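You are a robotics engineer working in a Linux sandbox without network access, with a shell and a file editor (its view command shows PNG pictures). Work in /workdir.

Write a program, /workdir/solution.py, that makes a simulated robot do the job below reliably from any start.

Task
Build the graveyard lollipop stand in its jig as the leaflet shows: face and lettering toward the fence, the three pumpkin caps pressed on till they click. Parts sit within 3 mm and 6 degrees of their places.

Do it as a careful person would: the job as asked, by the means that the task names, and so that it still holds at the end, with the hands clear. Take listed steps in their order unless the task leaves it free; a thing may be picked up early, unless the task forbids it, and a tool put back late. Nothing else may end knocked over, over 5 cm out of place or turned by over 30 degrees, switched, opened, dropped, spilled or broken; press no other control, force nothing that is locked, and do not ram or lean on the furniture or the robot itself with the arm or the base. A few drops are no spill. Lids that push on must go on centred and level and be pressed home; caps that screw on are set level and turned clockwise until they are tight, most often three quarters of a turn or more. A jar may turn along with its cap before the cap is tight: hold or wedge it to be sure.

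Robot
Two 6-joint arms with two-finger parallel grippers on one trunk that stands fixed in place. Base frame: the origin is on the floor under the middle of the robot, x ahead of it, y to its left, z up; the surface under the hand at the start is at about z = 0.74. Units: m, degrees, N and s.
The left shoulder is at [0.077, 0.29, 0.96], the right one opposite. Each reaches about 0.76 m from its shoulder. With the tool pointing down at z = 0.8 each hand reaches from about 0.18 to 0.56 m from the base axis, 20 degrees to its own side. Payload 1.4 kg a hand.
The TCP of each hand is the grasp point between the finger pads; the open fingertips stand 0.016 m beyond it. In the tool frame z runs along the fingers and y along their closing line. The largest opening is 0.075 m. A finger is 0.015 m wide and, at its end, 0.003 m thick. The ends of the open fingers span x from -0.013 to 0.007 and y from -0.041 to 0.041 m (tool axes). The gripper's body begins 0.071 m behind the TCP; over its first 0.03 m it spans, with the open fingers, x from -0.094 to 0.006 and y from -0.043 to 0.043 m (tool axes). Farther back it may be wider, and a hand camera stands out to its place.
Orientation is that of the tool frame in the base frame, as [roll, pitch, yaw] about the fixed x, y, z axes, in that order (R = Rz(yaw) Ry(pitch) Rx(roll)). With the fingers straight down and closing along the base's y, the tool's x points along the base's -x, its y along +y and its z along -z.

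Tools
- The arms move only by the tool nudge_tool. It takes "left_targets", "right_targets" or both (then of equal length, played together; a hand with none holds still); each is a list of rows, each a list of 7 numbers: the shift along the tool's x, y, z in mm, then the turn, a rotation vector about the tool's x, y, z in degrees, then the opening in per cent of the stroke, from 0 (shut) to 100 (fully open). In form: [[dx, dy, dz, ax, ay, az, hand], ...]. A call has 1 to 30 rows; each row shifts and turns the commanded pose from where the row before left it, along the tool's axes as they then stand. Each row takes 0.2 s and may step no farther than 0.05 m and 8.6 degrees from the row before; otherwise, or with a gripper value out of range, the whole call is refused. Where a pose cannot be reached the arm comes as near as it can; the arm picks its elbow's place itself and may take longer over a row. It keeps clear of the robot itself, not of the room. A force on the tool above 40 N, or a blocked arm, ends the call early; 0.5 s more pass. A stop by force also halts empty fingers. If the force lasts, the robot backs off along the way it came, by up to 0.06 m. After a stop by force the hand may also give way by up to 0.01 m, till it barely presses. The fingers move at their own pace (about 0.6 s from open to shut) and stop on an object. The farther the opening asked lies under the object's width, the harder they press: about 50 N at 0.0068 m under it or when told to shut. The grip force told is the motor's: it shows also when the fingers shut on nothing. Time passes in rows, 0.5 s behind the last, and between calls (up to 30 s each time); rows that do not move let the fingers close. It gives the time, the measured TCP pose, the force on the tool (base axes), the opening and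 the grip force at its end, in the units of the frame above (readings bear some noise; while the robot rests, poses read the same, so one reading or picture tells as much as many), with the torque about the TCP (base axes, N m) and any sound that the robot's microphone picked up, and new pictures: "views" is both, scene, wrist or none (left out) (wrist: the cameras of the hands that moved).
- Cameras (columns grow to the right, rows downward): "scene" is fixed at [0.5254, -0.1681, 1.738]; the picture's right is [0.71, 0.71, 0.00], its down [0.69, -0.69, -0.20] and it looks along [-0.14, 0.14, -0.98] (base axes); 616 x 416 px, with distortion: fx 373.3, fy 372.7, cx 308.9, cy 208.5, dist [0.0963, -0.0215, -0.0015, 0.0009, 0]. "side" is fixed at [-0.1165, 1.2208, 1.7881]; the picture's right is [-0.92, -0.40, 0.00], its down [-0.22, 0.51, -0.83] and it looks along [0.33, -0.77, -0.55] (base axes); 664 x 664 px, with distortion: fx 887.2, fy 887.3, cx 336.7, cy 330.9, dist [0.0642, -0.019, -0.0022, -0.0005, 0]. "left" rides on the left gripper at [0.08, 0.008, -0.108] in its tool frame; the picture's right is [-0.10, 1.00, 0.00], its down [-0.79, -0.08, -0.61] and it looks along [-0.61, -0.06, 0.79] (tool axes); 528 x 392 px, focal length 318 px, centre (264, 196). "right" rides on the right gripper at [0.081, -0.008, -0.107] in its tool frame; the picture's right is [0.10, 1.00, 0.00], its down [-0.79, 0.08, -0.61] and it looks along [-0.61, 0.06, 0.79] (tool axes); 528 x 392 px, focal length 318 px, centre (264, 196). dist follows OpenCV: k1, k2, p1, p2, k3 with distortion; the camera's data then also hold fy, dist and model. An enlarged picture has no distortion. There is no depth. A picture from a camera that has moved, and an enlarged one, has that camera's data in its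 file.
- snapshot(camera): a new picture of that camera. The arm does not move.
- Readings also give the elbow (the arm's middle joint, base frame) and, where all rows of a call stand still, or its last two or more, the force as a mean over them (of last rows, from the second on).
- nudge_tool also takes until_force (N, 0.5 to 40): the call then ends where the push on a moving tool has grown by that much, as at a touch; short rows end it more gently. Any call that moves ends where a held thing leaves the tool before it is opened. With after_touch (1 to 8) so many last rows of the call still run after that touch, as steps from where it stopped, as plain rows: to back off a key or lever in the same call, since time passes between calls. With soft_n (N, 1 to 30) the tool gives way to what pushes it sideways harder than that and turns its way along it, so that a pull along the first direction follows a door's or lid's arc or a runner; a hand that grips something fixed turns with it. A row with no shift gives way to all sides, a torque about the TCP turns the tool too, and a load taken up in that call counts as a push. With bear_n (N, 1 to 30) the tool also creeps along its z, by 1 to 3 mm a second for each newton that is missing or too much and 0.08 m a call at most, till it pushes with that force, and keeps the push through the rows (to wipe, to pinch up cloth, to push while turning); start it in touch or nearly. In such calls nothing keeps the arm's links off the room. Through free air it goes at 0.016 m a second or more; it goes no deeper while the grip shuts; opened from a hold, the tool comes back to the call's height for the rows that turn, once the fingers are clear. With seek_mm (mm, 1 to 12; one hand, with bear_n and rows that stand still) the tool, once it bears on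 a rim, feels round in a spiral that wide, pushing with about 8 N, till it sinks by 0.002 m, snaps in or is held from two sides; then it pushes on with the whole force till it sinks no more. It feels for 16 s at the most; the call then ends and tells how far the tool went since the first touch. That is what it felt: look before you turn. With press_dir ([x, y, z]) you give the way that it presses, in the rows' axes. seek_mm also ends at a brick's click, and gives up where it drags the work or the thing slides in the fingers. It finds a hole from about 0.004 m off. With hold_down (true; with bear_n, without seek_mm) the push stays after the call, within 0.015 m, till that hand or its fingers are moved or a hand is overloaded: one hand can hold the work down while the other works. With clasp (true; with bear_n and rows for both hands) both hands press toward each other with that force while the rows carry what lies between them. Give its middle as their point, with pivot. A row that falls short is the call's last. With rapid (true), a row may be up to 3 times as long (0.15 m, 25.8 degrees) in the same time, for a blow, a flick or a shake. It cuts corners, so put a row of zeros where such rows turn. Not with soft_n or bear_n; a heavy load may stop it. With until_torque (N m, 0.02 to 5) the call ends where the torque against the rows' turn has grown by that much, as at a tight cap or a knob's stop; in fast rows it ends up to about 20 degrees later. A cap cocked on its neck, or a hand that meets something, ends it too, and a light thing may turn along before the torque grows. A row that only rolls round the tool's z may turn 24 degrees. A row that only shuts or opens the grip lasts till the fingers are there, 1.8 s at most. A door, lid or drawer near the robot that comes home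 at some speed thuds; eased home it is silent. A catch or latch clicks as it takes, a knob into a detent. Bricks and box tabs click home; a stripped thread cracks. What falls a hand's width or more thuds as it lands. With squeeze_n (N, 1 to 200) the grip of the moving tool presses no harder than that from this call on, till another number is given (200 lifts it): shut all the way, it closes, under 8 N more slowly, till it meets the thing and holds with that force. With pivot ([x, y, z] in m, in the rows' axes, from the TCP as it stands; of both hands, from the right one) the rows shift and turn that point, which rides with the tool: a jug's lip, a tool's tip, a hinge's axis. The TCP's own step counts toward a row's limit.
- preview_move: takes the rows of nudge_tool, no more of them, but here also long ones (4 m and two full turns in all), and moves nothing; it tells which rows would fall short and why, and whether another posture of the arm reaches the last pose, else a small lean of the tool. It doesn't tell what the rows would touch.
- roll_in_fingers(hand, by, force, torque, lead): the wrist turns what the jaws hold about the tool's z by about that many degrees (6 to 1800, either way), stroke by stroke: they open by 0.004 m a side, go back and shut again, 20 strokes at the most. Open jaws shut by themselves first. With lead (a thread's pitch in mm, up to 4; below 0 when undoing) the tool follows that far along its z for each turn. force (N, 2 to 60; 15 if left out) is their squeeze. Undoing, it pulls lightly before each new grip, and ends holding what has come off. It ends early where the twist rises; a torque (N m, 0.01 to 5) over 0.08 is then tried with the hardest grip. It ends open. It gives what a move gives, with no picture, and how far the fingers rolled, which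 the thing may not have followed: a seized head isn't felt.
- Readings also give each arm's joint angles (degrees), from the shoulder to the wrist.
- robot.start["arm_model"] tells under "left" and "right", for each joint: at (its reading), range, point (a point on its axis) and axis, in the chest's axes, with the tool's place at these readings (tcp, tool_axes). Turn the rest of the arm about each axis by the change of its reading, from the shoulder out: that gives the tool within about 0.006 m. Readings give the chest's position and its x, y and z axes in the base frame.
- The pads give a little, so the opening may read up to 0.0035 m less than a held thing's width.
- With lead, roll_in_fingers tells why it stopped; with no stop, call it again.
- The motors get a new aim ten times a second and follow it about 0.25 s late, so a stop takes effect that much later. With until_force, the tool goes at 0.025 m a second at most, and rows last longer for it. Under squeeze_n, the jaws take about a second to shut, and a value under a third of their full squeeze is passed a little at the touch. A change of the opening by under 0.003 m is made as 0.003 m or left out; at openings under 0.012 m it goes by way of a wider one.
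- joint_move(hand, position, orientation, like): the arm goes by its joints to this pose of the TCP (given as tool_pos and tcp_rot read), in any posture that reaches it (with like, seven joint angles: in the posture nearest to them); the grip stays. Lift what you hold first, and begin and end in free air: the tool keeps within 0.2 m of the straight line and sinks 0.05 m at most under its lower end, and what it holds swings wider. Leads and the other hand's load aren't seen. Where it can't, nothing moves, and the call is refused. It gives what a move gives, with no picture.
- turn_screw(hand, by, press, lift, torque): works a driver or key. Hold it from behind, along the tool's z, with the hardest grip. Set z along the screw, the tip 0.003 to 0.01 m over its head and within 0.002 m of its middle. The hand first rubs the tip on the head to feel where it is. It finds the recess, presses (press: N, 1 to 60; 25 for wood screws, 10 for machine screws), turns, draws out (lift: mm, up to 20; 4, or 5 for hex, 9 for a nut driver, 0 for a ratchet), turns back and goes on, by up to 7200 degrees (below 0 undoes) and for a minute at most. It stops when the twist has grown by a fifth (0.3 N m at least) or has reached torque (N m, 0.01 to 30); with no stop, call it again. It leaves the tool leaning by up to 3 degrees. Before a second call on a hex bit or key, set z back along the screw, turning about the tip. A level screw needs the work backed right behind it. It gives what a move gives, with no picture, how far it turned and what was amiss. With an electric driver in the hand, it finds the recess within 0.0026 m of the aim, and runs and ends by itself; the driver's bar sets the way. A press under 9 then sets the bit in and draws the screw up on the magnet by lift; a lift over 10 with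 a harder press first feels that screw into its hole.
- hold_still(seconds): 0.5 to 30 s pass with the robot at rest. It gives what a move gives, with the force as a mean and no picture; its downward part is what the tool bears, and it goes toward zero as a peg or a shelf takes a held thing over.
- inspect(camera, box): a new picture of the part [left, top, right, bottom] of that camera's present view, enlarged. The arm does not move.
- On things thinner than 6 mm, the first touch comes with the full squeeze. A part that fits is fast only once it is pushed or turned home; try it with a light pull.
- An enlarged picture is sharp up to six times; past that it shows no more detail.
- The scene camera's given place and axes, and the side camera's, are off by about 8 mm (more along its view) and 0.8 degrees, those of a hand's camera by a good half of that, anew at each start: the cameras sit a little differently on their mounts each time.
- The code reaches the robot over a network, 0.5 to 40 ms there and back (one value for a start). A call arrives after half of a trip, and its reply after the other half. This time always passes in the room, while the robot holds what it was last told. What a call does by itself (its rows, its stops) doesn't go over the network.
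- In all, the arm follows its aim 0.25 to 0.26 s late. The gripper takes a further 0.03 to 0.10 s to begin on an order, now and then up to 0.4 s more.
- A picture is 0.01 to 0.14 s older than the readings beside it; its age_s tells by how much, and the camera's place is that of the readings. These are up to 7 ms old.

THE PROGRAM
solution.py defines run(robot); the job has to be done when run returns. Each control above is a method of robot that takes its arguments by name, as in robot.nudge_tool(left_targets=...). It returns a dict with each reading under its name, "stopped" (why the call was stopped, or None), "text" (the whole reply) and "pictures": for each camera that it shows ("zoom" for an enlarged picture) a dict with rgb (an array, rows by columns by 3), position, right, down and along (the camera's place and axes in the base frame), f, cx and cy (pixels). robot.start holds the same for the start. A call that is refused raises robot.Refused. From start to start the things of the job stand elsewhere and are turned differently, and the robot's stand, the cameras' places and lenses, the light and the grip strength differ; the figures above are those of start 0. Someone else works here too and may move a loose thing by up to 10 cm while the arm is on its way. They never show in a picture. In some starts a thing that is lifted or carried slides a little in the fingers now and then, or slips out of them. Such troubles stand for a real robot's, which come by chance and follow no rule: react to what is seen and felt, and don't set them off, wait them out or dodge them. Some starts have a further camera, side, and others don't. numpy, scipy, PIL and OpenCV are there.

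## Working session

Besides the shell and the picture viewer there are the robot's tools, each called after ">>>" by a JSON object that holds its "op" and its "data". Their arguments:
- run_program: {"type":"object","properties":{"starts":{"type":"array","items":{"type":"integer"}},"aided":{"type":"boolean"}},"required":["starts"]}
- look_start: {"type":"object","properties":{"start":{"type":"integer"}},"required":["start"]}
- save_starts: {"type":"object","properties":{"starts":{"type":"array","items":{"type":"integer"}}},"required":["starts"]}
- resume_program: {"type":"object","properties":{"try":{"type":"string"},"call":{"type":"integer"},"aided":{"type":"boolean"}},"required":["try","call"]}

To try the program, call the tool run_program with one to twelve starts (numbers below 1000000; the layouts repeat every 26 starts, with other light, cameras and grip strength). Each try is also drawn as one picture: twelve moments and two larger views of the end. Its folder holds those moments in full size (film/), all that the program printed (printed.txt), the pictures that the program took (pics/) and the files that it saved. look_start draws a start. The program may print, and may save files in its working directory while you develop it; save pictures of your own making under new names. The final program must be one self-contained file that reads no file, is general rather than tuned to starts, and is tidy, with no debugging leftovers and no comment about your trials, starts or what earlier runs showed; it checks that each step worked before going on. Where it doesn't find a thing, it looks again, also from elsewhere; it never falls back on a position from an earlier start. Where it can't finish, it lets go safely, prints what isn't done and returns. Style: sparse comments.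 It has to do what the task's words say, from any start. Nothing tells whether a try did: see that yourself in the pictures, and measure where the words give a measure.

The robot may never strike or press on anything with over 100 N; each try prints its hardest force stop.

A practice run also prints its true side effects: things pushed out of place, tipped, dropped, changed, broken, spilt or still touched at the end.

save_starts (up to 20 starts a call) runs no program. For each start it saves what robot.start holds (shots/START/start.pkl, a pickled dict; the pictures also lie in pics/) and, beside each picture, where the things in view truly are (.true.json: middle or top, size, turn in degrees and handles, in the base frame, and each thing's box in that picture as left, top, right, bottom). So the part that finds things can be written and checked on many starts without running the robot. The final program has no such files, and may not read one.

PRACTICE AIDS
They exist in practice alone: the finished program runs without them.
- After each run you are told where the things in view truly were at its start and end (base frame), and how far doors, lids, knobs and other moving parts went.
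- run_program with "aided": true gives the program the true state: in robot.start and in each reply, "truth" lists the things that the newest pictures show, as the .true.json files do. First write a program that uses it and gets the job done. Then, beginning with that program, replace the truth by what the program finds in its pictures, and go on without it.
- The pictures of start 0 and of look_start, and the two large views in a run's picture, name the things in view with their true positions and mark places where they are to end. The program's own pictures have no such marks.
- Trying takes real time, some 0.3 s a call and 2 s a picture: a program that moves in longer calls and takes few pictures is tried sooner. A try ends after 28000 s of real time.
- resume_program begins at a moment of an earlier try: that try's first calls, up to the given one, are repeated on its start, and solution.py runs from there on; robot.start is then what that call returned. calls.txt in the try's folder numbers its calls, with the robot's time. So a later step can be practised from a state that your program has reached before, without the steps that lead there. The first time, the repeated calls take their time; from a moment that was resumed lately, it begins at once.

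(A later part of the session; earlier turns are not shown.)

```bash
cd /workdir; cut -c1-220 runs/013_start0/printed.txt | grep -v '^left_\|^right_[ejt]' | head -75
```

```text
    fit 1 round sup 0.77 n 407 z [-0.4 -0.4 -1.2 -0.4  0.2  0.1] sd 1.55
    fit 2 round sup 0.70 n 1054 z [ 0.3  0.4 -0.1  0.1  0.  -0.2] sd 0.25
picked right 0.0426 clock: 32.1
right_ft_force: [0.4, -0.7, -0.4]
right_mean force: [-0.11, 0.01, -1.93]
right_ft_torque: [0.0, -0.03, -0.01]
right_grip_width: 0.0426
right_grasp_force: 37.8
right joints allow a turn about the tool's z of: [110.0, -130.0]
chest position: [-0.0, -0.0001, 0.9599]
chest axes: [[1.0, 0.0, 0.0], [0.0, 1.0, 0.0], [0.0, 0.0, 1.0]]
    fit 3 round sup 0.90 n 635 z [ 0.2  0.3 -0.4  0.1 -0.1  0.1] sd 1.10
grip change [-1.286  0.564  0.182 -0.088 -0.03  -0.216]
    fit 6 round sup 0.81 n 1253 z [ 2.  -0.8  1.   0.1 -0.  -0.2] sd 0.12
hover pred [ 0.316 -0.516 -1.543 -0.142 -0.274 -0.009] meas [-1.008 -1.828 -4.621 -0.342 -0.325  0.062] F [ 0.3  1.1 -0.2]
    fit 9 round sup 0.82 n 1195 z [ 0.3  0.5 -0.3 -0.4  0.3 -0.4] sd 0.10
hover pred [ 1.077  0.988  3.207  0.087  0.111 -0.25 ] meas [-0.077  1.96   2.956  0.161  0.627  0.278] F [ 0.8 -0.8  0.8]
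    fit 12 round sup 0.78 n 1203 z [ 0.4 -0.2  0.2  0.  -0.5 -0.2] sd 0.12
hover pred [-0.062 -0.323  0.919 -0.024  0.014  0.081] meas [ 0.352 -0.547  0.366 -0.125 -0.675  0.188] F [-0.1 -0.6  0.1]
    fit 15 round sup 0.77 n 1218 z [-0.5 -0.1 -0.3 -0.2 -0.5 -0.1] sd 0.12
hover pred [-0.025 -0.685 -0.533 -0.252  0.023 -0.274] meas [ 0.838 -0.713  0.234 -0.159 -0.705 -0.142] F [-0.5 -1.   0.4]
CALL 66
18 [ 0.272  0.065 17.651 -0.124 -0.102 -0.075] aim-read [0. 0. 0.] F [-1.1 -1.   0.1] None []
16 [-0.152  0.359 16.176  0.095  0.112  0.115] aim-read [0. 0. 0.] F [-1.7 -1.3  0.3] None []
14 [ 0.283  0.726 15.189  0.256  0.023  0.142] aim-read [0. 0. 0.] F [ 0.7  0.1 -0.2] None []
12 [ 0.665 -0.265 12.374  0.114 -0.186  0.015] aim-read [0. 0. 0.] F [-1.2 -1.1  0. ] None []
9 [ 0.319  0.194  9.57   0.029 -0.09  -0.049] aim-read [0. 0. 0.] F [-0.6 -0.5 -0.4] None []
6 [ 0.306  0.38   6.673  0.029 -0.089 -0.049] aim-read [0. 0. 0.] F [-0.3 -0.2 -0.6] None []
3 [ 0.241 -0.417  2.267 -0.134  0.001 -0.075] aim-read [0. 0. 0.] F [-0.5 -0.4  0.3] None []
1 [-0.058 -0.116  2.166 -0.134  0.001 -0.075] aim-read [0. 0. 0.] F [-0.5  0.   0.8] None []
0 [ 0.037  0.177  0.168 -0.134  0.002 -0.075] aim-read [ 0.144 -0.222  0.128] F [-0.1 -0.6  1.8] None []
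-1 [ 0.138  0.178  0.269 -0.134  0.002 -0.075] aim-read [ 0.909 -0.165  0.924] F [-0.4  0.4  0.7] None []
-3 [ 0.136  0.076  0.069 -0.134  0.002 -0.075] aim-read [2.027 0.025 2.329] F [-0.6 -1.1  1.7] None []
    fit 16 base sup 0.75 n 603 z [ 1.   1.7 -0.1 -0.  -0.9  0.5] sd 0.37
    fit 18 round sup 0.85 n 954 z [-0.4 -0.2  0.   0.2  0.4  0.3] sd 0.15
seated pred [ 0.135  0.041  0.069 -0.134  0.002 -0.075] meas [ 0.256 -0.098  0.566 -0.084  0.581 -0.362] F [-0.3 -0.7  2.4]
out [-0.051  0.136 11.983  0.324  0.304 -0.043] aim-read [0. 0. 0.] F [ 1.   1.  -0.7] None []
    fit 19 base sup 0.75 n 680 z [ 0.8  2.  -0.8 -0.5 -0.2  0.6] sd 0.38
    fit 21 round sup 0.87 n 1054 z [-0.1  0.1  0.7  0.5  0.4 -0.2] sd 0.12
hover pred [-0.131  0.22  -8.017  0.324  0.304 -0.043] meas [ 0.195  0.028 -8.691 -0.054  0.98  -0.167] F [ 1.7  1.4 -0.5]
off [ 1.804 -0.064 20.998 -0.052 -0.126 -0.036] aim-read [0. 0. 0.] F [ 0.1 -1.5 -0.9] None []
17 [ 2.865  0.767 19.732  0.265 -0.307  0.325] aim-read [ 2.346 -0.518  1.58 ] F [-0.6 -1.1  0. ] None []
16 [ 3.221  0.971 19.732  0.272 -0.406  0.225] aim-read [ 3.234 -0.667  2.143] F [ 0.2 -0.5  0.1] None []
15 [ 3.312  1.103 19.339  0.347 -0.401  0.29 ] aim-read [ 3.702 -0.741  2.535] F [ 0.2 -0.1  0.2] None []
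14 [ 3.612  1.3   18.241  0.347 -0.401  0.29 ] aim-read [ 3.872 -0.924  2.266] F [-0.5 -1.  -0.9] None []
13 [ 3.857  1.736 17.647  0.429 -0.495  0.255] aim-read [ 4.306 -1.304  2.432] F [-1.1 -0.4 -0.9] None []
12 [ 3.62   1.119 15.73   0.181 -0.211  0.26 ] aim-read [ 3.605 -0.816  1.845] F [-0.1  0.4 -0.1] None []
11 [ 3.619  1.118 15.53   0.181 -0.211  0.26 ] aim-read [ 4.12  -0.783  2.458] F [-0.8 -0.4 -0.1] None []
10 [ 3.767  1.317 15.331  0.188 -0.311  0.26 ] aim-read [ 4.728 -0.946  2.996] F [ 0.   0.4 -0.3] None []
    fit 24 round sup 0.70 n 1224 z [ 0.   0.5 -0.5 -0.5 -0.3  0.1] sd 0.11
touch pred [ 3.848  1.367 15.332  0.188 -0.311  0.26 ] meas [ 3.527  2.19  15.783  0.519 -0.727  0.43 ] F [-1.1  0.2  0.3]
back [ 1.591 -1.224 14.335  0.081  0.048 -0.193] aim-read [0. 0. 0.] F [-1.1 -0.8 -0.6] None []
clock: 137.3
right_ft_force: [-7.6, -1.4, 9.8]
right_mean force: [-4.82, -1.05, 8.37]
right_ft_torque: [-0.21, 0.11, -0.01]
right_grip_width: 0.0426
right_grasp_force: 37.4
right joints allow a turn abo 137.3
seek [ 2.748 -0.783 -1.223  1.26  -1.674  1.02 ] aim-read [0. 0. 0.] F [-7.6 -1.4  9.8] None []
    fit 25 base sup 0.75 n 630 z [-0.1  1.3  1.1  0.9 -1.7  1.3] sd 0.31
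    fit 27 round sup 0.74 n 971 z [ 0.4  0.9 -1.1  0.3  1.3 -0.8] sd 0.16
after seek pred [ 3.183 -0.449 -1.213  1.26  -1.674  1.02 ] meas [ 0.335  0.385 -0.352  0.733  0.224  1.355] F [-6.6 -1.6  9.2]
    fit 28 base sup 0.69 n 683 z [-0.3  1.8 -0.5 -0.5 -1.   0.3] sd 0.36
    fit 29 base sup 0.79 n 538 z [-0.7 -0.4  0.1  0.7 -1.  -1. ] sd 0.35
    fit 30 round sup 0.62 n 797 z [-2.2  2.6  2.9  1.3 -0.9  0.3] sd 0.36
final [ 4.164 -0.858 -0.118  3.294 -0.964  0.669]
[{'name': 'round gravestone', 'centre': [0.497, 0.061, 0.792], 'size': [0.044, 0.009, 0.075], 'yaw': -90.0, 'tilt': 5, 'foot_top_z': [0.753, 0.831]}]
calls 128 real 126 in calls 113
```

View /workdir/runs/013_start0/film.png

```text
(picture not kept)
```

```bash
cd /workdir && ls -la . src dev && wc -l src/*.py && cat build.sh
```

```text
.:
total 116
drwxr-xr-x  9 agent agent  4096 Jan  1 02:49 .
drwxr-xr-x 22 root  root   4096 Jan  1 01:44 ..
drwxr-xr-x  2 agent agent  4096 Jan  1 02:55 __pycache__
-rwxr-xr-x  1 agent agent   203 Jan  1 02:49 build.sh
drwxr-xr-x  2 agent agent  4096 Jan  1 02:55 dev
drwxr-xr-x  2 agent agent  4096 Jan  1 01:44 pics
drwxr-xr-x 17 agent agent  4096 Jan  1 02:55 runs
drwxr-xr-x 18 agent agent  4096 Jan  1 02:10 shots
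-rw-r--r--  1 agent agent 72081 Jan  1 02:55 solution.py
drwxr-xr-x  2 agent agent  4096 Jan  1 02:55 src
drwxr-xr-x  3 agent agent  4096 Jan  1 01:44 start0

dev:
total 164
drwxr-xr-x 2 agent agent  4096 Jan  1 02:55 .
drwxr-xr-x 9 agent agent  4096 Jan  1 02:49 ..
-rw-r--r-- 1 agent agent  3016 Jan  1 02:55 aid.py
-rw-r--r-- 1 agent agent  2398 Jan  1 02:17 cal0.py
-rw-r--r-- 1 agent agent  3000 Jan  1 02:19 cal1.py
-rw-r--r-- 1 agent agent  2528 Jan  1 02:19 cal2.py
-rw-r--r-- 1 agent agent   607 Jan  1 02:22 cal_s0.py
-rw-r--r-- 1 agent agent  1500 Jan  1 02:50 e5.py
-rw-r--r-- 1 agent agent  2519 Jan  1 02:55 e6.py
-rw-r--r-- 1 agent agent  1091 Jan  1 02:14 exp1.py
-rw-r--r-- 1 agent agent  1100 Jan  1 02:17 exp2.py
-rw-r--r-- 1 agent agent  1079 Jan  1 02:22 exp3.py
-rw-r--r-- 1 agent agent   822 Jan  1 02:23 exp4.py
-rw-r--r-- 1 agent agent   943 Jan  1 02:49 harness.py
-rw-r--r-- 1 agent agent  1975 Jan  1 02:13 kin.py
-rw-r--r-- 1 agent agent 47291 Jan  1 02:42 layouts.pkl
-rw-r--r-- 1 agent agent  4593 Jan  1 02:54 lib.py
-rw-r--r-- 1 agent agent  2398 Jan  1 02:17 mini.py
-rw-r--r-- 1 agent agent   606 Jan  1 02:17 mont.py
-rw-r--r-- 1 agent agent  1526 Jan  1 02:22 rect.py
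-rw-r--r-- 1 agent agent   758 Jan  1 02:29 t1.py
-rw-r--r-- 1 agent agent   747 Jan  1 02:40 t2.py
-rw-r--r-- 1 agent agent   904 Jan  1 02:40 t3.py
-rw-r--r-- 1 agent agent  2192 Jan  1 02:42 t4.py
-rw-r--r-- 1 agent agent   902 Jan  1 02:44 t5.py
-rw-r--r-- 1 agent agent  1157 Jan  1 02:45 t6.py
-rw-r--r-- 1 agent agent   735 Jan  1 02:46 t7.py
-rw-r--r-- 1 agent agent   962 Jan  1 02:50 t8.py
-rw-r--r-- 1 agent agent  1516 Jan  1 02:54 t9.py

src:
total 88
drwxr-xr-x 2 agent agent  4096 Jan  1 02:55 .
drwxr-xr-x 9 agent agent  4096 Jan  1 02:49 ..
-rw-r--r-- 1 agent agent  6392 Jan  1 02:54 10_geom.py
-rw-r--r-- 1 agent agent  7636 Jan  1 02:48 20_shapes.py
-rw-r--r-- 1 agent agent 14123 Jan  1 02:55 30_vision.py
-rw-r--r-- 1 agent agent  3397 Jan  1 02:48 40_room.py
-rw-r--r-- 1 agent agent 13467 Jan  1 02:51 50_rig.py
-rw-r--r-- 1 agent agent  3288 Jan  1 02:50 55_calibrate.py
-rw-r--r-- 1 agent agent  1318 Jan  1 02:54 60_bench.py
-rw-r--r-- 1 agent agent 11048 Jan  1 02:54 70_plan.py
-rw-r--r-- 1 agent agent  4934 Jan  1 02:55 80_job.py
  206 src/10_geom.py
  151 src/20_shapes.py
  287 src/30_vision.py
   86 src/40_room.py
  298 src/50_rig.py
   69 src/55_calibrate.py
   32 src/60_bench.py
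  209 src/70_plan.py
  117 src/80_job.py
 1455 total
#!/bin/bash
# build.sh [dev files...]: concatenates the sources (and dev files) into solution.py
cd /workdir; cat src/[0-9]*.py "$@" > solution.py; python3 -m py_compile solution.py && wc -l solution.py
```

```bash
cd /workdir && cat src/10_geom.py src/20_shapes.py
```

```text
"""Builds the graveyard lollipop stand.

The base in its jig serves to calibrate the arms and cameras. Each part is
found by fitting its shape to picture edges, picked with a planned grip (passed
between the hands where it has to be turned over), lined up over its place with
both hand cameras, and pushed home.
"""
import functools
import itertools

import cv2
import numpy as np
from scipy.sparse.csgraph import dijkstra
from scipy.spatial import ConvexHull, cKDTree
from scipy.spatial.transform import Rotation

MM, DEG = 1e-3, np.pi / 180
UP = np.array([0.0, 0.0, 1.0])
TABLE_Z = 0.740
BASE_Z = 0.766
RNG = np.random.default_rng(0)
norm = np.linalg.norm


class Trouble(Exception):
    """A step did not work out."""


# ---------------------------------------------------------------- geometry

def frame(R=None, p=(0, 0, 0)):
    R = np.eye(3) if R is None else np.asarray(R)
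    p = np.asarray(p, float)
    M = np.zeros(np.broadcast_shapes(R.shape[:-2], p.shape[:-1]) + (4, 4))
    M[..., :3, :3], M[..., :3, 3], M[..., 3, 3] = R, p, 1
    return M


def shift(x=0.0, y=0.0, z=0.0):
    return frame(None, np.stack(np.broadcast_arrays(x, y, z), -1))


def spin(axis, degrees):
    a = np.asarray(degrees, float) * DEG
    i, j = (axis + 1) % 3, (axis + 2) % 3
    M = np.zeros(a.shape + (4, 4))
    M[..., axis, axis] = M[..., 3, 3] = 1
    M[..., i, i] = M[..., j, j] = np.cos(a)
    M[..., j, i] = np.sin(a)
    M[..., i, j] = -np.sin(a)
    return M


def rx(degrees):
    return spin(0, degrees)


def ry(degrees):
    return spin(1, degrees)


def rz(degrees):
    return spin(2, degrees)


def inv(M):
    R = np.swapaxes(M[..., :3, :3], -1, -2)
    return frame(R, -(R @ M[..., :3, 3:])[..., 0])


def apply(M, X):
    X = np.asarray(X, float)
    if X.ndim == 1:
        return M[..., :3, :3] @ X + M[..., :3, 3]
    return X @ np.swapaxes(M[..., :3, :3], -1, -2) + M[..., None, :3, 3]


def unit(v):
    return v / np.maximum(norm(v, axis=-1, keepdims=True), 1e-12)


def motion(x):
    """Rigid motion for a shift and a rotation vector."""
    return frame(Rotation.from_rotvec(x[..., 3:]).as_matrix(), x[..., :3])


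def twist(M):
    return np.concatenate([M[..., :3, 3], Rotation.from_matrix(M[..., :3, :3]).as_rotvec()], -1)


def angle(u, v):
    return np.arccos(np.clip((unit(u) * unit(v)).sum(-1), -1, 1)) / DEG


def heading(M):
    return np.arctan2(M[1, 0], M[0, 0]) / DEG


def swing(u, v):
    """The smallest rotation that takes direction u to v."""
    return motion(np.r_[0, 0, 0, unit(np.cross(u, v)) * angle(u, v) * DEG])


def between(A, B, n):
    """n poses on the straight way from A to B, the last being B."""
    return A @ motion(np.arange(1, n + 1)[:, None] / n * twist(inv(A) @ B))


def adjoint(M):
    R = M[:3, :3]
    return np.block([[R, np.cross(M[:3, 3], R.T).T], [np.zeros((3, 3)), R]])


def grid(*axes):
    return [a.ravel() for a in np.meshgrid(*axes, indexing='ij')]


class Guess:
    """An uncertain pose: about @ motion(root @ z) @ inv(about) @ pose, z being unit noise."""

    def __init__(self, pose, mm=0.0, degrees=0.0, about=None):
        self.pose = pose
        self.about = frame(None, pose[:3, 3]) if about is None else about
        self.root = np.diag(np.r_[np.broadcast_to(mm, 3) * MM, np.broadcast_to(degrees, 3) * DEG])

    def at(self, z):
        return self.about @ motion(z @ self.root.T) @ inv(self.about) @ self.pose

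    def gain(self):
        return adjoint(self.about) @ self.root

    def narrowed(self, z, cov):
        new = Guess(self.at(z), about=self.about)
        new.root = self.root @ np.linalg.cholesky(cov + 1e-12 * np.eye(6))
        return new

    def spread(self, point):
        """Largest standard deviation of a point that rides on the pose."""
        A = self.gain()
        return norm(A[:3] + np.cross(A[3:].T, point).T, 2)


# -------------------------------------------------------------- kinematics

SIDE = {'left': -1, 'right': 1}
Q_LOW = np.array([-148.0, -88, 2, -88, 2, -118])
Q_HIGH = np.array([173.0, 118, 175, 88, 178, 118])
SHOULDER, UPPER, FORE, CRANK, WRIST, REACH, ASIDE = 0.02, 0.264, 0.245, 0.06, 0.074, 0.1665, 0.044
STRAIGHT = np.arctan2(CRANK, FORE) / DEG
LENS = {'left': shift(0.0797, 0.008, -0.1073) @ rz(95.7) @ rx(-37.86),
        'right': shift(0.0795, -0.0077, -0.1076) @ rz(84.5) @ rx(-37.86)}


def mount(hand):
    return np.array([0.06, -0.3 * SIDE[hand], 0.96])


def links(hand, q):
    """Frames of upper arm, forearm, wrist and tool."""
    s = SIDE[hand]
    q = np.moveaxis(np.asarray(q, float), -1, 0)
    upper = frame(None, mount(hand)) @ rz(s * q[0]) @ shift(SHOULDER) @ ry(q[1])
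    fore = upper @ shift(z=UPPER) @ ry(q[2])
    wrist = fore @ shift(-CRANK, 0, FORE) @ ry(q[3])
    tool = wrist @ shift(z=WRIST) @ rx(s * (q[4] - 90)) @ rz(s * q[5]) @ shift(ASIDE, 0, REACH)
    return upper, fore, wrist, tool


def forward(hand, q):
    return links(hand, q)[3]


def inverse(hand, M):
    """Joint angles for tool poses; NaN where the arm is too short."""
    s = SIDE[hand]
    w = apply(M, [-ASIDE, 0, -REACH]) - mount(hand)
    turn = np.arctan2(w[..., 1], w[..., 0]) / DEG
    R = rz(-turn) @ M
    lean = np.arcsin(np.clip(-R[..., 1, 2], -1, 1)) / DEG
    pitch = np.arctan2(R[..., 0, 2], R[..., 2, 2]) / DEG % 360
    R = rx(-lean) @ ry(-pitch) @ R
    roll = np.arctan2(R[..., 1, 0], R[..., 0, 0]) / DEG
    u = np.hypot(w[..., 0], w[..., 1]) - SHOULDER - WRIST * np.sin(pitch * DEG)
    v = w[..., 2] - WRIST * np.cos(pitch * DEG)
    fore = np.hypot(FORE, CRANK)
    k = (u * u + v * v - UPPER ** 2 - fore ** 2) / (2 * UPPER * fore)
    bend = np.arccos(np.where(np.abs(k) <= 1, k, np.nan))
    lift = (np.arctan2(u, v) - np.arctan2(fore * np.sin(bend), UPPER + fore * np.cos(bend))) / DEG
    elbow = bend / DEG + STRAIGHT
    return np.stack([s * turn, lift, elbow, pitch - lift - elbow, 90 + s * lean, s * roll], -1)


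def gravity(q):
    """Rough load on each joint, N m."""
    wrist = 1.5 * np.sin(q[..., 1:4].sum(-1) * DEG)
    elbow = wrist + 5.1 * np.sin((q[..., 1] + q[..., 2] - STRAIGHT) * DEG)
    shoulder = elbow + 8.5 * np.sin(q[..., 1] * DEG)
    zero = np.zeros_like(wrist)
    return np.stack([zero, shoulder, elbow, wrist, zero, zero], -1)


def tool_pose(yaw, tilt, roll=0.0):
    """Fingers down, then leant by tilt toward the heading yaw."""
    return rz(yaw) @ ry(180 - np.asarray(tilt, float)) @ rz(roll)


# ------------------------------------------------------------------ shapes

def outside(X, low, high):
    beyond = np.maximum(np.maximum(low - X, X - high), 0)
    return np.sqrt(np.einsum('...i,...i', beyond, beyond))


class Shape:
    """Convex pieces (material, corners in mm) and outlines of dark marks on their faces."""

    def __init__(self, pieces, marks=(), floor=-np.inf):
        self.materials = np.array([material for material, _ in pieces])
        self.corners = [np.asarray(corners, float) * MM for _, corners in pieces]
        planes, edges, self.starts = [], [], []
        for k, corners in enumerate(self.corners):
            hull = ConvexHull(corners)
            self.starts.append(len(planes))
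            planes += list(np.unique(hull.equations.round(7), axis=0))
            for i, around in enumerate(hull.neighbors):
                for corner, j in enumerate(around):
                    n1, n2 = hull.equations[[i, j], :3]
                    if i < j and n1 @ n2 < 0.9999:
                        a, b = corners[np.delete(hull.simplices[i], corner)]
                        edges.append(np.r_[a, b, n1, n2, k])
        self.planes = np.array(planes)
        self.edges = np.array([e for e in edges if min(e[2], e[5]) > floor * MM])
        self.marks = np.array([np.r_[a * MM, b * MM, face] for loop, face in marks
                               for a, b in zip(loop, np.roll(loop, -1, 0))]).reshape(-1, 9)
        self.boxes = [np.array([bound(corners, 0) for corners in self.corners]) for bound in (np.min, np.max)]
        every = np.vstack(self.corners)
        self.low, self.high = every.min(0), every.max(0)
        self.middle = (self.low + self.high) / 2
        self.radius = norm(every - self.middle, axis=1).max()

    def cast(self, origin, rays):
        """Depth (in ray lengths, inf for a miss), piece and surface normal of the first hits."""
        along = rays @ self.planes[:, :3].T
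        t = -(self.planes[:, :3] @ origin + self.planes[:, 3]) / np.where(along == 0, 1e-12, along)
        entering = np.where(along < 0, t, -np.inf)
        enter = np.maximum.reduceat(entering, self.starts, axis=1)
        leave = np.minimum.reduceat(np.where(along >= 0, t, np.inf), self.starts, axis=1)
        enter = np.where((enter < leave) & (enter > 0), enter, np.inf)
        depth = enter.min(1)
        return depth, enter.argmin(1), self.planes[(entering == depth[:, None]).argmax(1), :3]

    def distance(self, X):
        """Lower bound on the distance of points from the shape; below zero inside."""
        by_planes = np.maximum.reduceat(X @ self.planes[:, :3].T + self.planes[:, 3], self.starts, axis=1)
        by_boxes = outside(X[:, None], *self.boxes)
        return np.where(by_boxes > 0, np.maximum(by_planes, by_boxes), by_planes).min(1)

    def skin(self):
        """Points along the edges, about 5 mm apart."""
        X = np.vstack([np.linspace(e[:3], e[3:6], 2 + int(norm(e[3:6] - e[:3]) / 0.004)) for e in self.edges])
        return X[np.unique(np.round(X / 0.005), axis=0, return_index=True)[1]]


def block(x, y, z):
    return list(itertools.product(x, y, z))


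def plate(outline):
    return [(x, y, z) for x in (-4.5, 4.5) for y, z in outline]


def both_sides(outline):
    return [plate(outline), plate([(-y, z) for y, z in outline])]


def mirrored(outline):
    return plate(list(outline) + [(-y, z) for y, z in outline])


def arch(radius, z, n):
    return [(radius * np.cos(a), z + radius * np.sin(a)) for a in np.linspace(0, np.pi, n + 1)]


def lathe(profile, n=24):
    a = np.arange(n) * 2 * np.pi / n
    grow = 1 + (np.pi / n) ** 2 / 3
    return [(grow * r * np.cos(t), grow * r * np.sin(t), z) for r, z in profile for t in a]


def ring(x, y, z, radius, n=20):
    return np.array(lathe([(radius, z)], n)) + (x, y, 0), UP


def slot(x, y):
    return np.array([(x + a * 4.9, y + b * 12.4, 0) for a, b in ((1, 1), (-1, 1), (-1, -1), (1, -1))]), UP


def eye(y, z, wide, high):
    a = np.arange(14) * 2 * np.pi / 14
    return np.stack([np.full(14, -4.5), y - wide * np.cos(a), z + high * np.sin(a)], 1), np.array([-1.0, 0, 0])


def made_of(material, pieces):
    return [(material, corners) for corners in pieces]


# Places on the base: x away from the fence, y to the left, mm from its middle.
SLOTS = {'pegged': (20, -90), 'ghost': (50, -18), 'round': (-2, 98), 'cross': (-2, 40), 'pointed': (-2, -18)}
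STICK_HOLES = {'yellow': (50, 112), 'purple': (50, 74), 'red': (50, 36)}
POST_HOLES = [(-52, -105), (-52, 0), (-52, 105)]

TAB = [('wood', mirrored([(12, -15), (12, 0)]))]
BRANCHES = (both_sides([(13, 48), (29.5, 60), (26, 68), (12, 64)])
            + both_sides([(29.5, 60), (42, 83), (36, 85), (26, 68)])
            + both_sides([(12, 83), (25, 95), (21, 102), (11, 97)])
            + both_sides([(25, 95), (30, 119), (24, 120), (21, 102)]))


def lollipop(colour):
    ball = [(4, 77), (10, 81), (13, 87), (13, 93), (10, 99), (4, 103)]
    return Shape([('stick', lathe([(2, 0), (2, 69)], 16)), (colour, lathe([(6, 68), (2.8, 77)], 16)),
                  (colour, lathe(ball, 16))])


SHAPES = {
    'base': Shape([('green', block((-70, 70), (-130, 130), (-26, 0)))],
                  [slot(*p) for p in SLOTS.values()] + [ring(*p, 0, 2.4, 12) for p in STICK_HOLES.values()]
                  + [ring(*p, 0, 5.2) for p in POST_HOLES], floor=-1),
    'pegged': Shape(TAB + made_of('bark', [mirrored([(16, 0), (14, 18)]), mirrored([(14, 18), (12.6, 60)])]
                                  + both_sides([(5, 60), (12.6, 60), (11, 128), (6, 128), (5, 120)]) + BRANCHES)),
    'forked': Shape(made_of('bark', both_sides([(6, 0), (16, 0), (13, 48), (12.5, 64), (5, 64), (5, 8)])
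                            + [mirrored([(12.5, 64), (10.5, 100), (8, 132), (0, 142)])] + BRANCHES)),
    'ghost': Shape(TAB + made_of('white', [mirrored([(23, 0), (20, 30)]),
                                           plate([(20, 30), (-20, 30)] + arch(18, 70, 10))]
                                 + both_sides([(20, 30), (29, 43), (25, 49), (19, 46)])),
                   [eye(-6, 74, 3.2, 4.4), eye(6, 74, 3.2, 4.4), eye(0, 62, 3.4, 5)]),
    'round': Shape(TAB + made_of('stone', [plate([(22, 0), (-22, 0)] + arch(22, 38, 10))])),
    'cross': Shape(TAB + made_of('stone', [mirrored([(18, 0), (18, 10)]), mirrored([(8, 10), (8, 72)]),
                                           mirrored([(22, 42), (22, 56)])])),
    'pointed': Shape(TAB + made_of('stone', [mirrored([(22, 0), (22, 42), (13, 57), (0, 68)])])),
    'yellow': lollipop('yellow'), 'purple': lollipop('purple'), 'red': lollipop('red'),
    'post': Shape([('wood', lathe([(4.8, -14), (4.8, 0)])), ('black', lathe([(7.5, 0), (7.5, 22)])),
                   ('wood', lathe([(4, 22), (4, 41), (3, 42)]))]),
    'rail': Shape([('black', block((-10, 10), (-122, 122), (0, 9)))], [ring(0, y, 9, 4.8) for _, y in POST_HOLES]),
    'cap': Shape([('orange', lathe([(9, 0), (12, 4), (12, 12), (8, 17)], 16)),
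                  ('green', lathe([(2.5, 17), (2.2, 23)], 12))]),
}

# The finger on the tool's +y side, shut.
FINGER = Shape(made_of('black', [
    [(-5, 0, 16), (6, 0, 16), (-4, 3, 16), (6, 3, 16), (-33, 0, -13), (6, 0, -13), (-30, 9.5, -13), (6, 9.5, -13)],
    [(-33, 0, -13), (6, 0, -13), (-30, 9.5, -13), (6, 9.5, -13), (-60, 1, -40), (6, 1, -40), (-60, 19, -40), (6, 19, -40)],
    [(-60, 1, -40), (6, 1, -40), (-60, 19, -40), (6, 19, -40)] + block((-94, 6), (2, 27), (-68, -53))]))
PALM = Shape(made_of('black', [block((-94, 6), (-43, 43), (-87, -63)), block((-94, -16), (-28, 28), (-200, -87)),
                               block((-16, 100), (-18, 18), (-134, -116))]))
```

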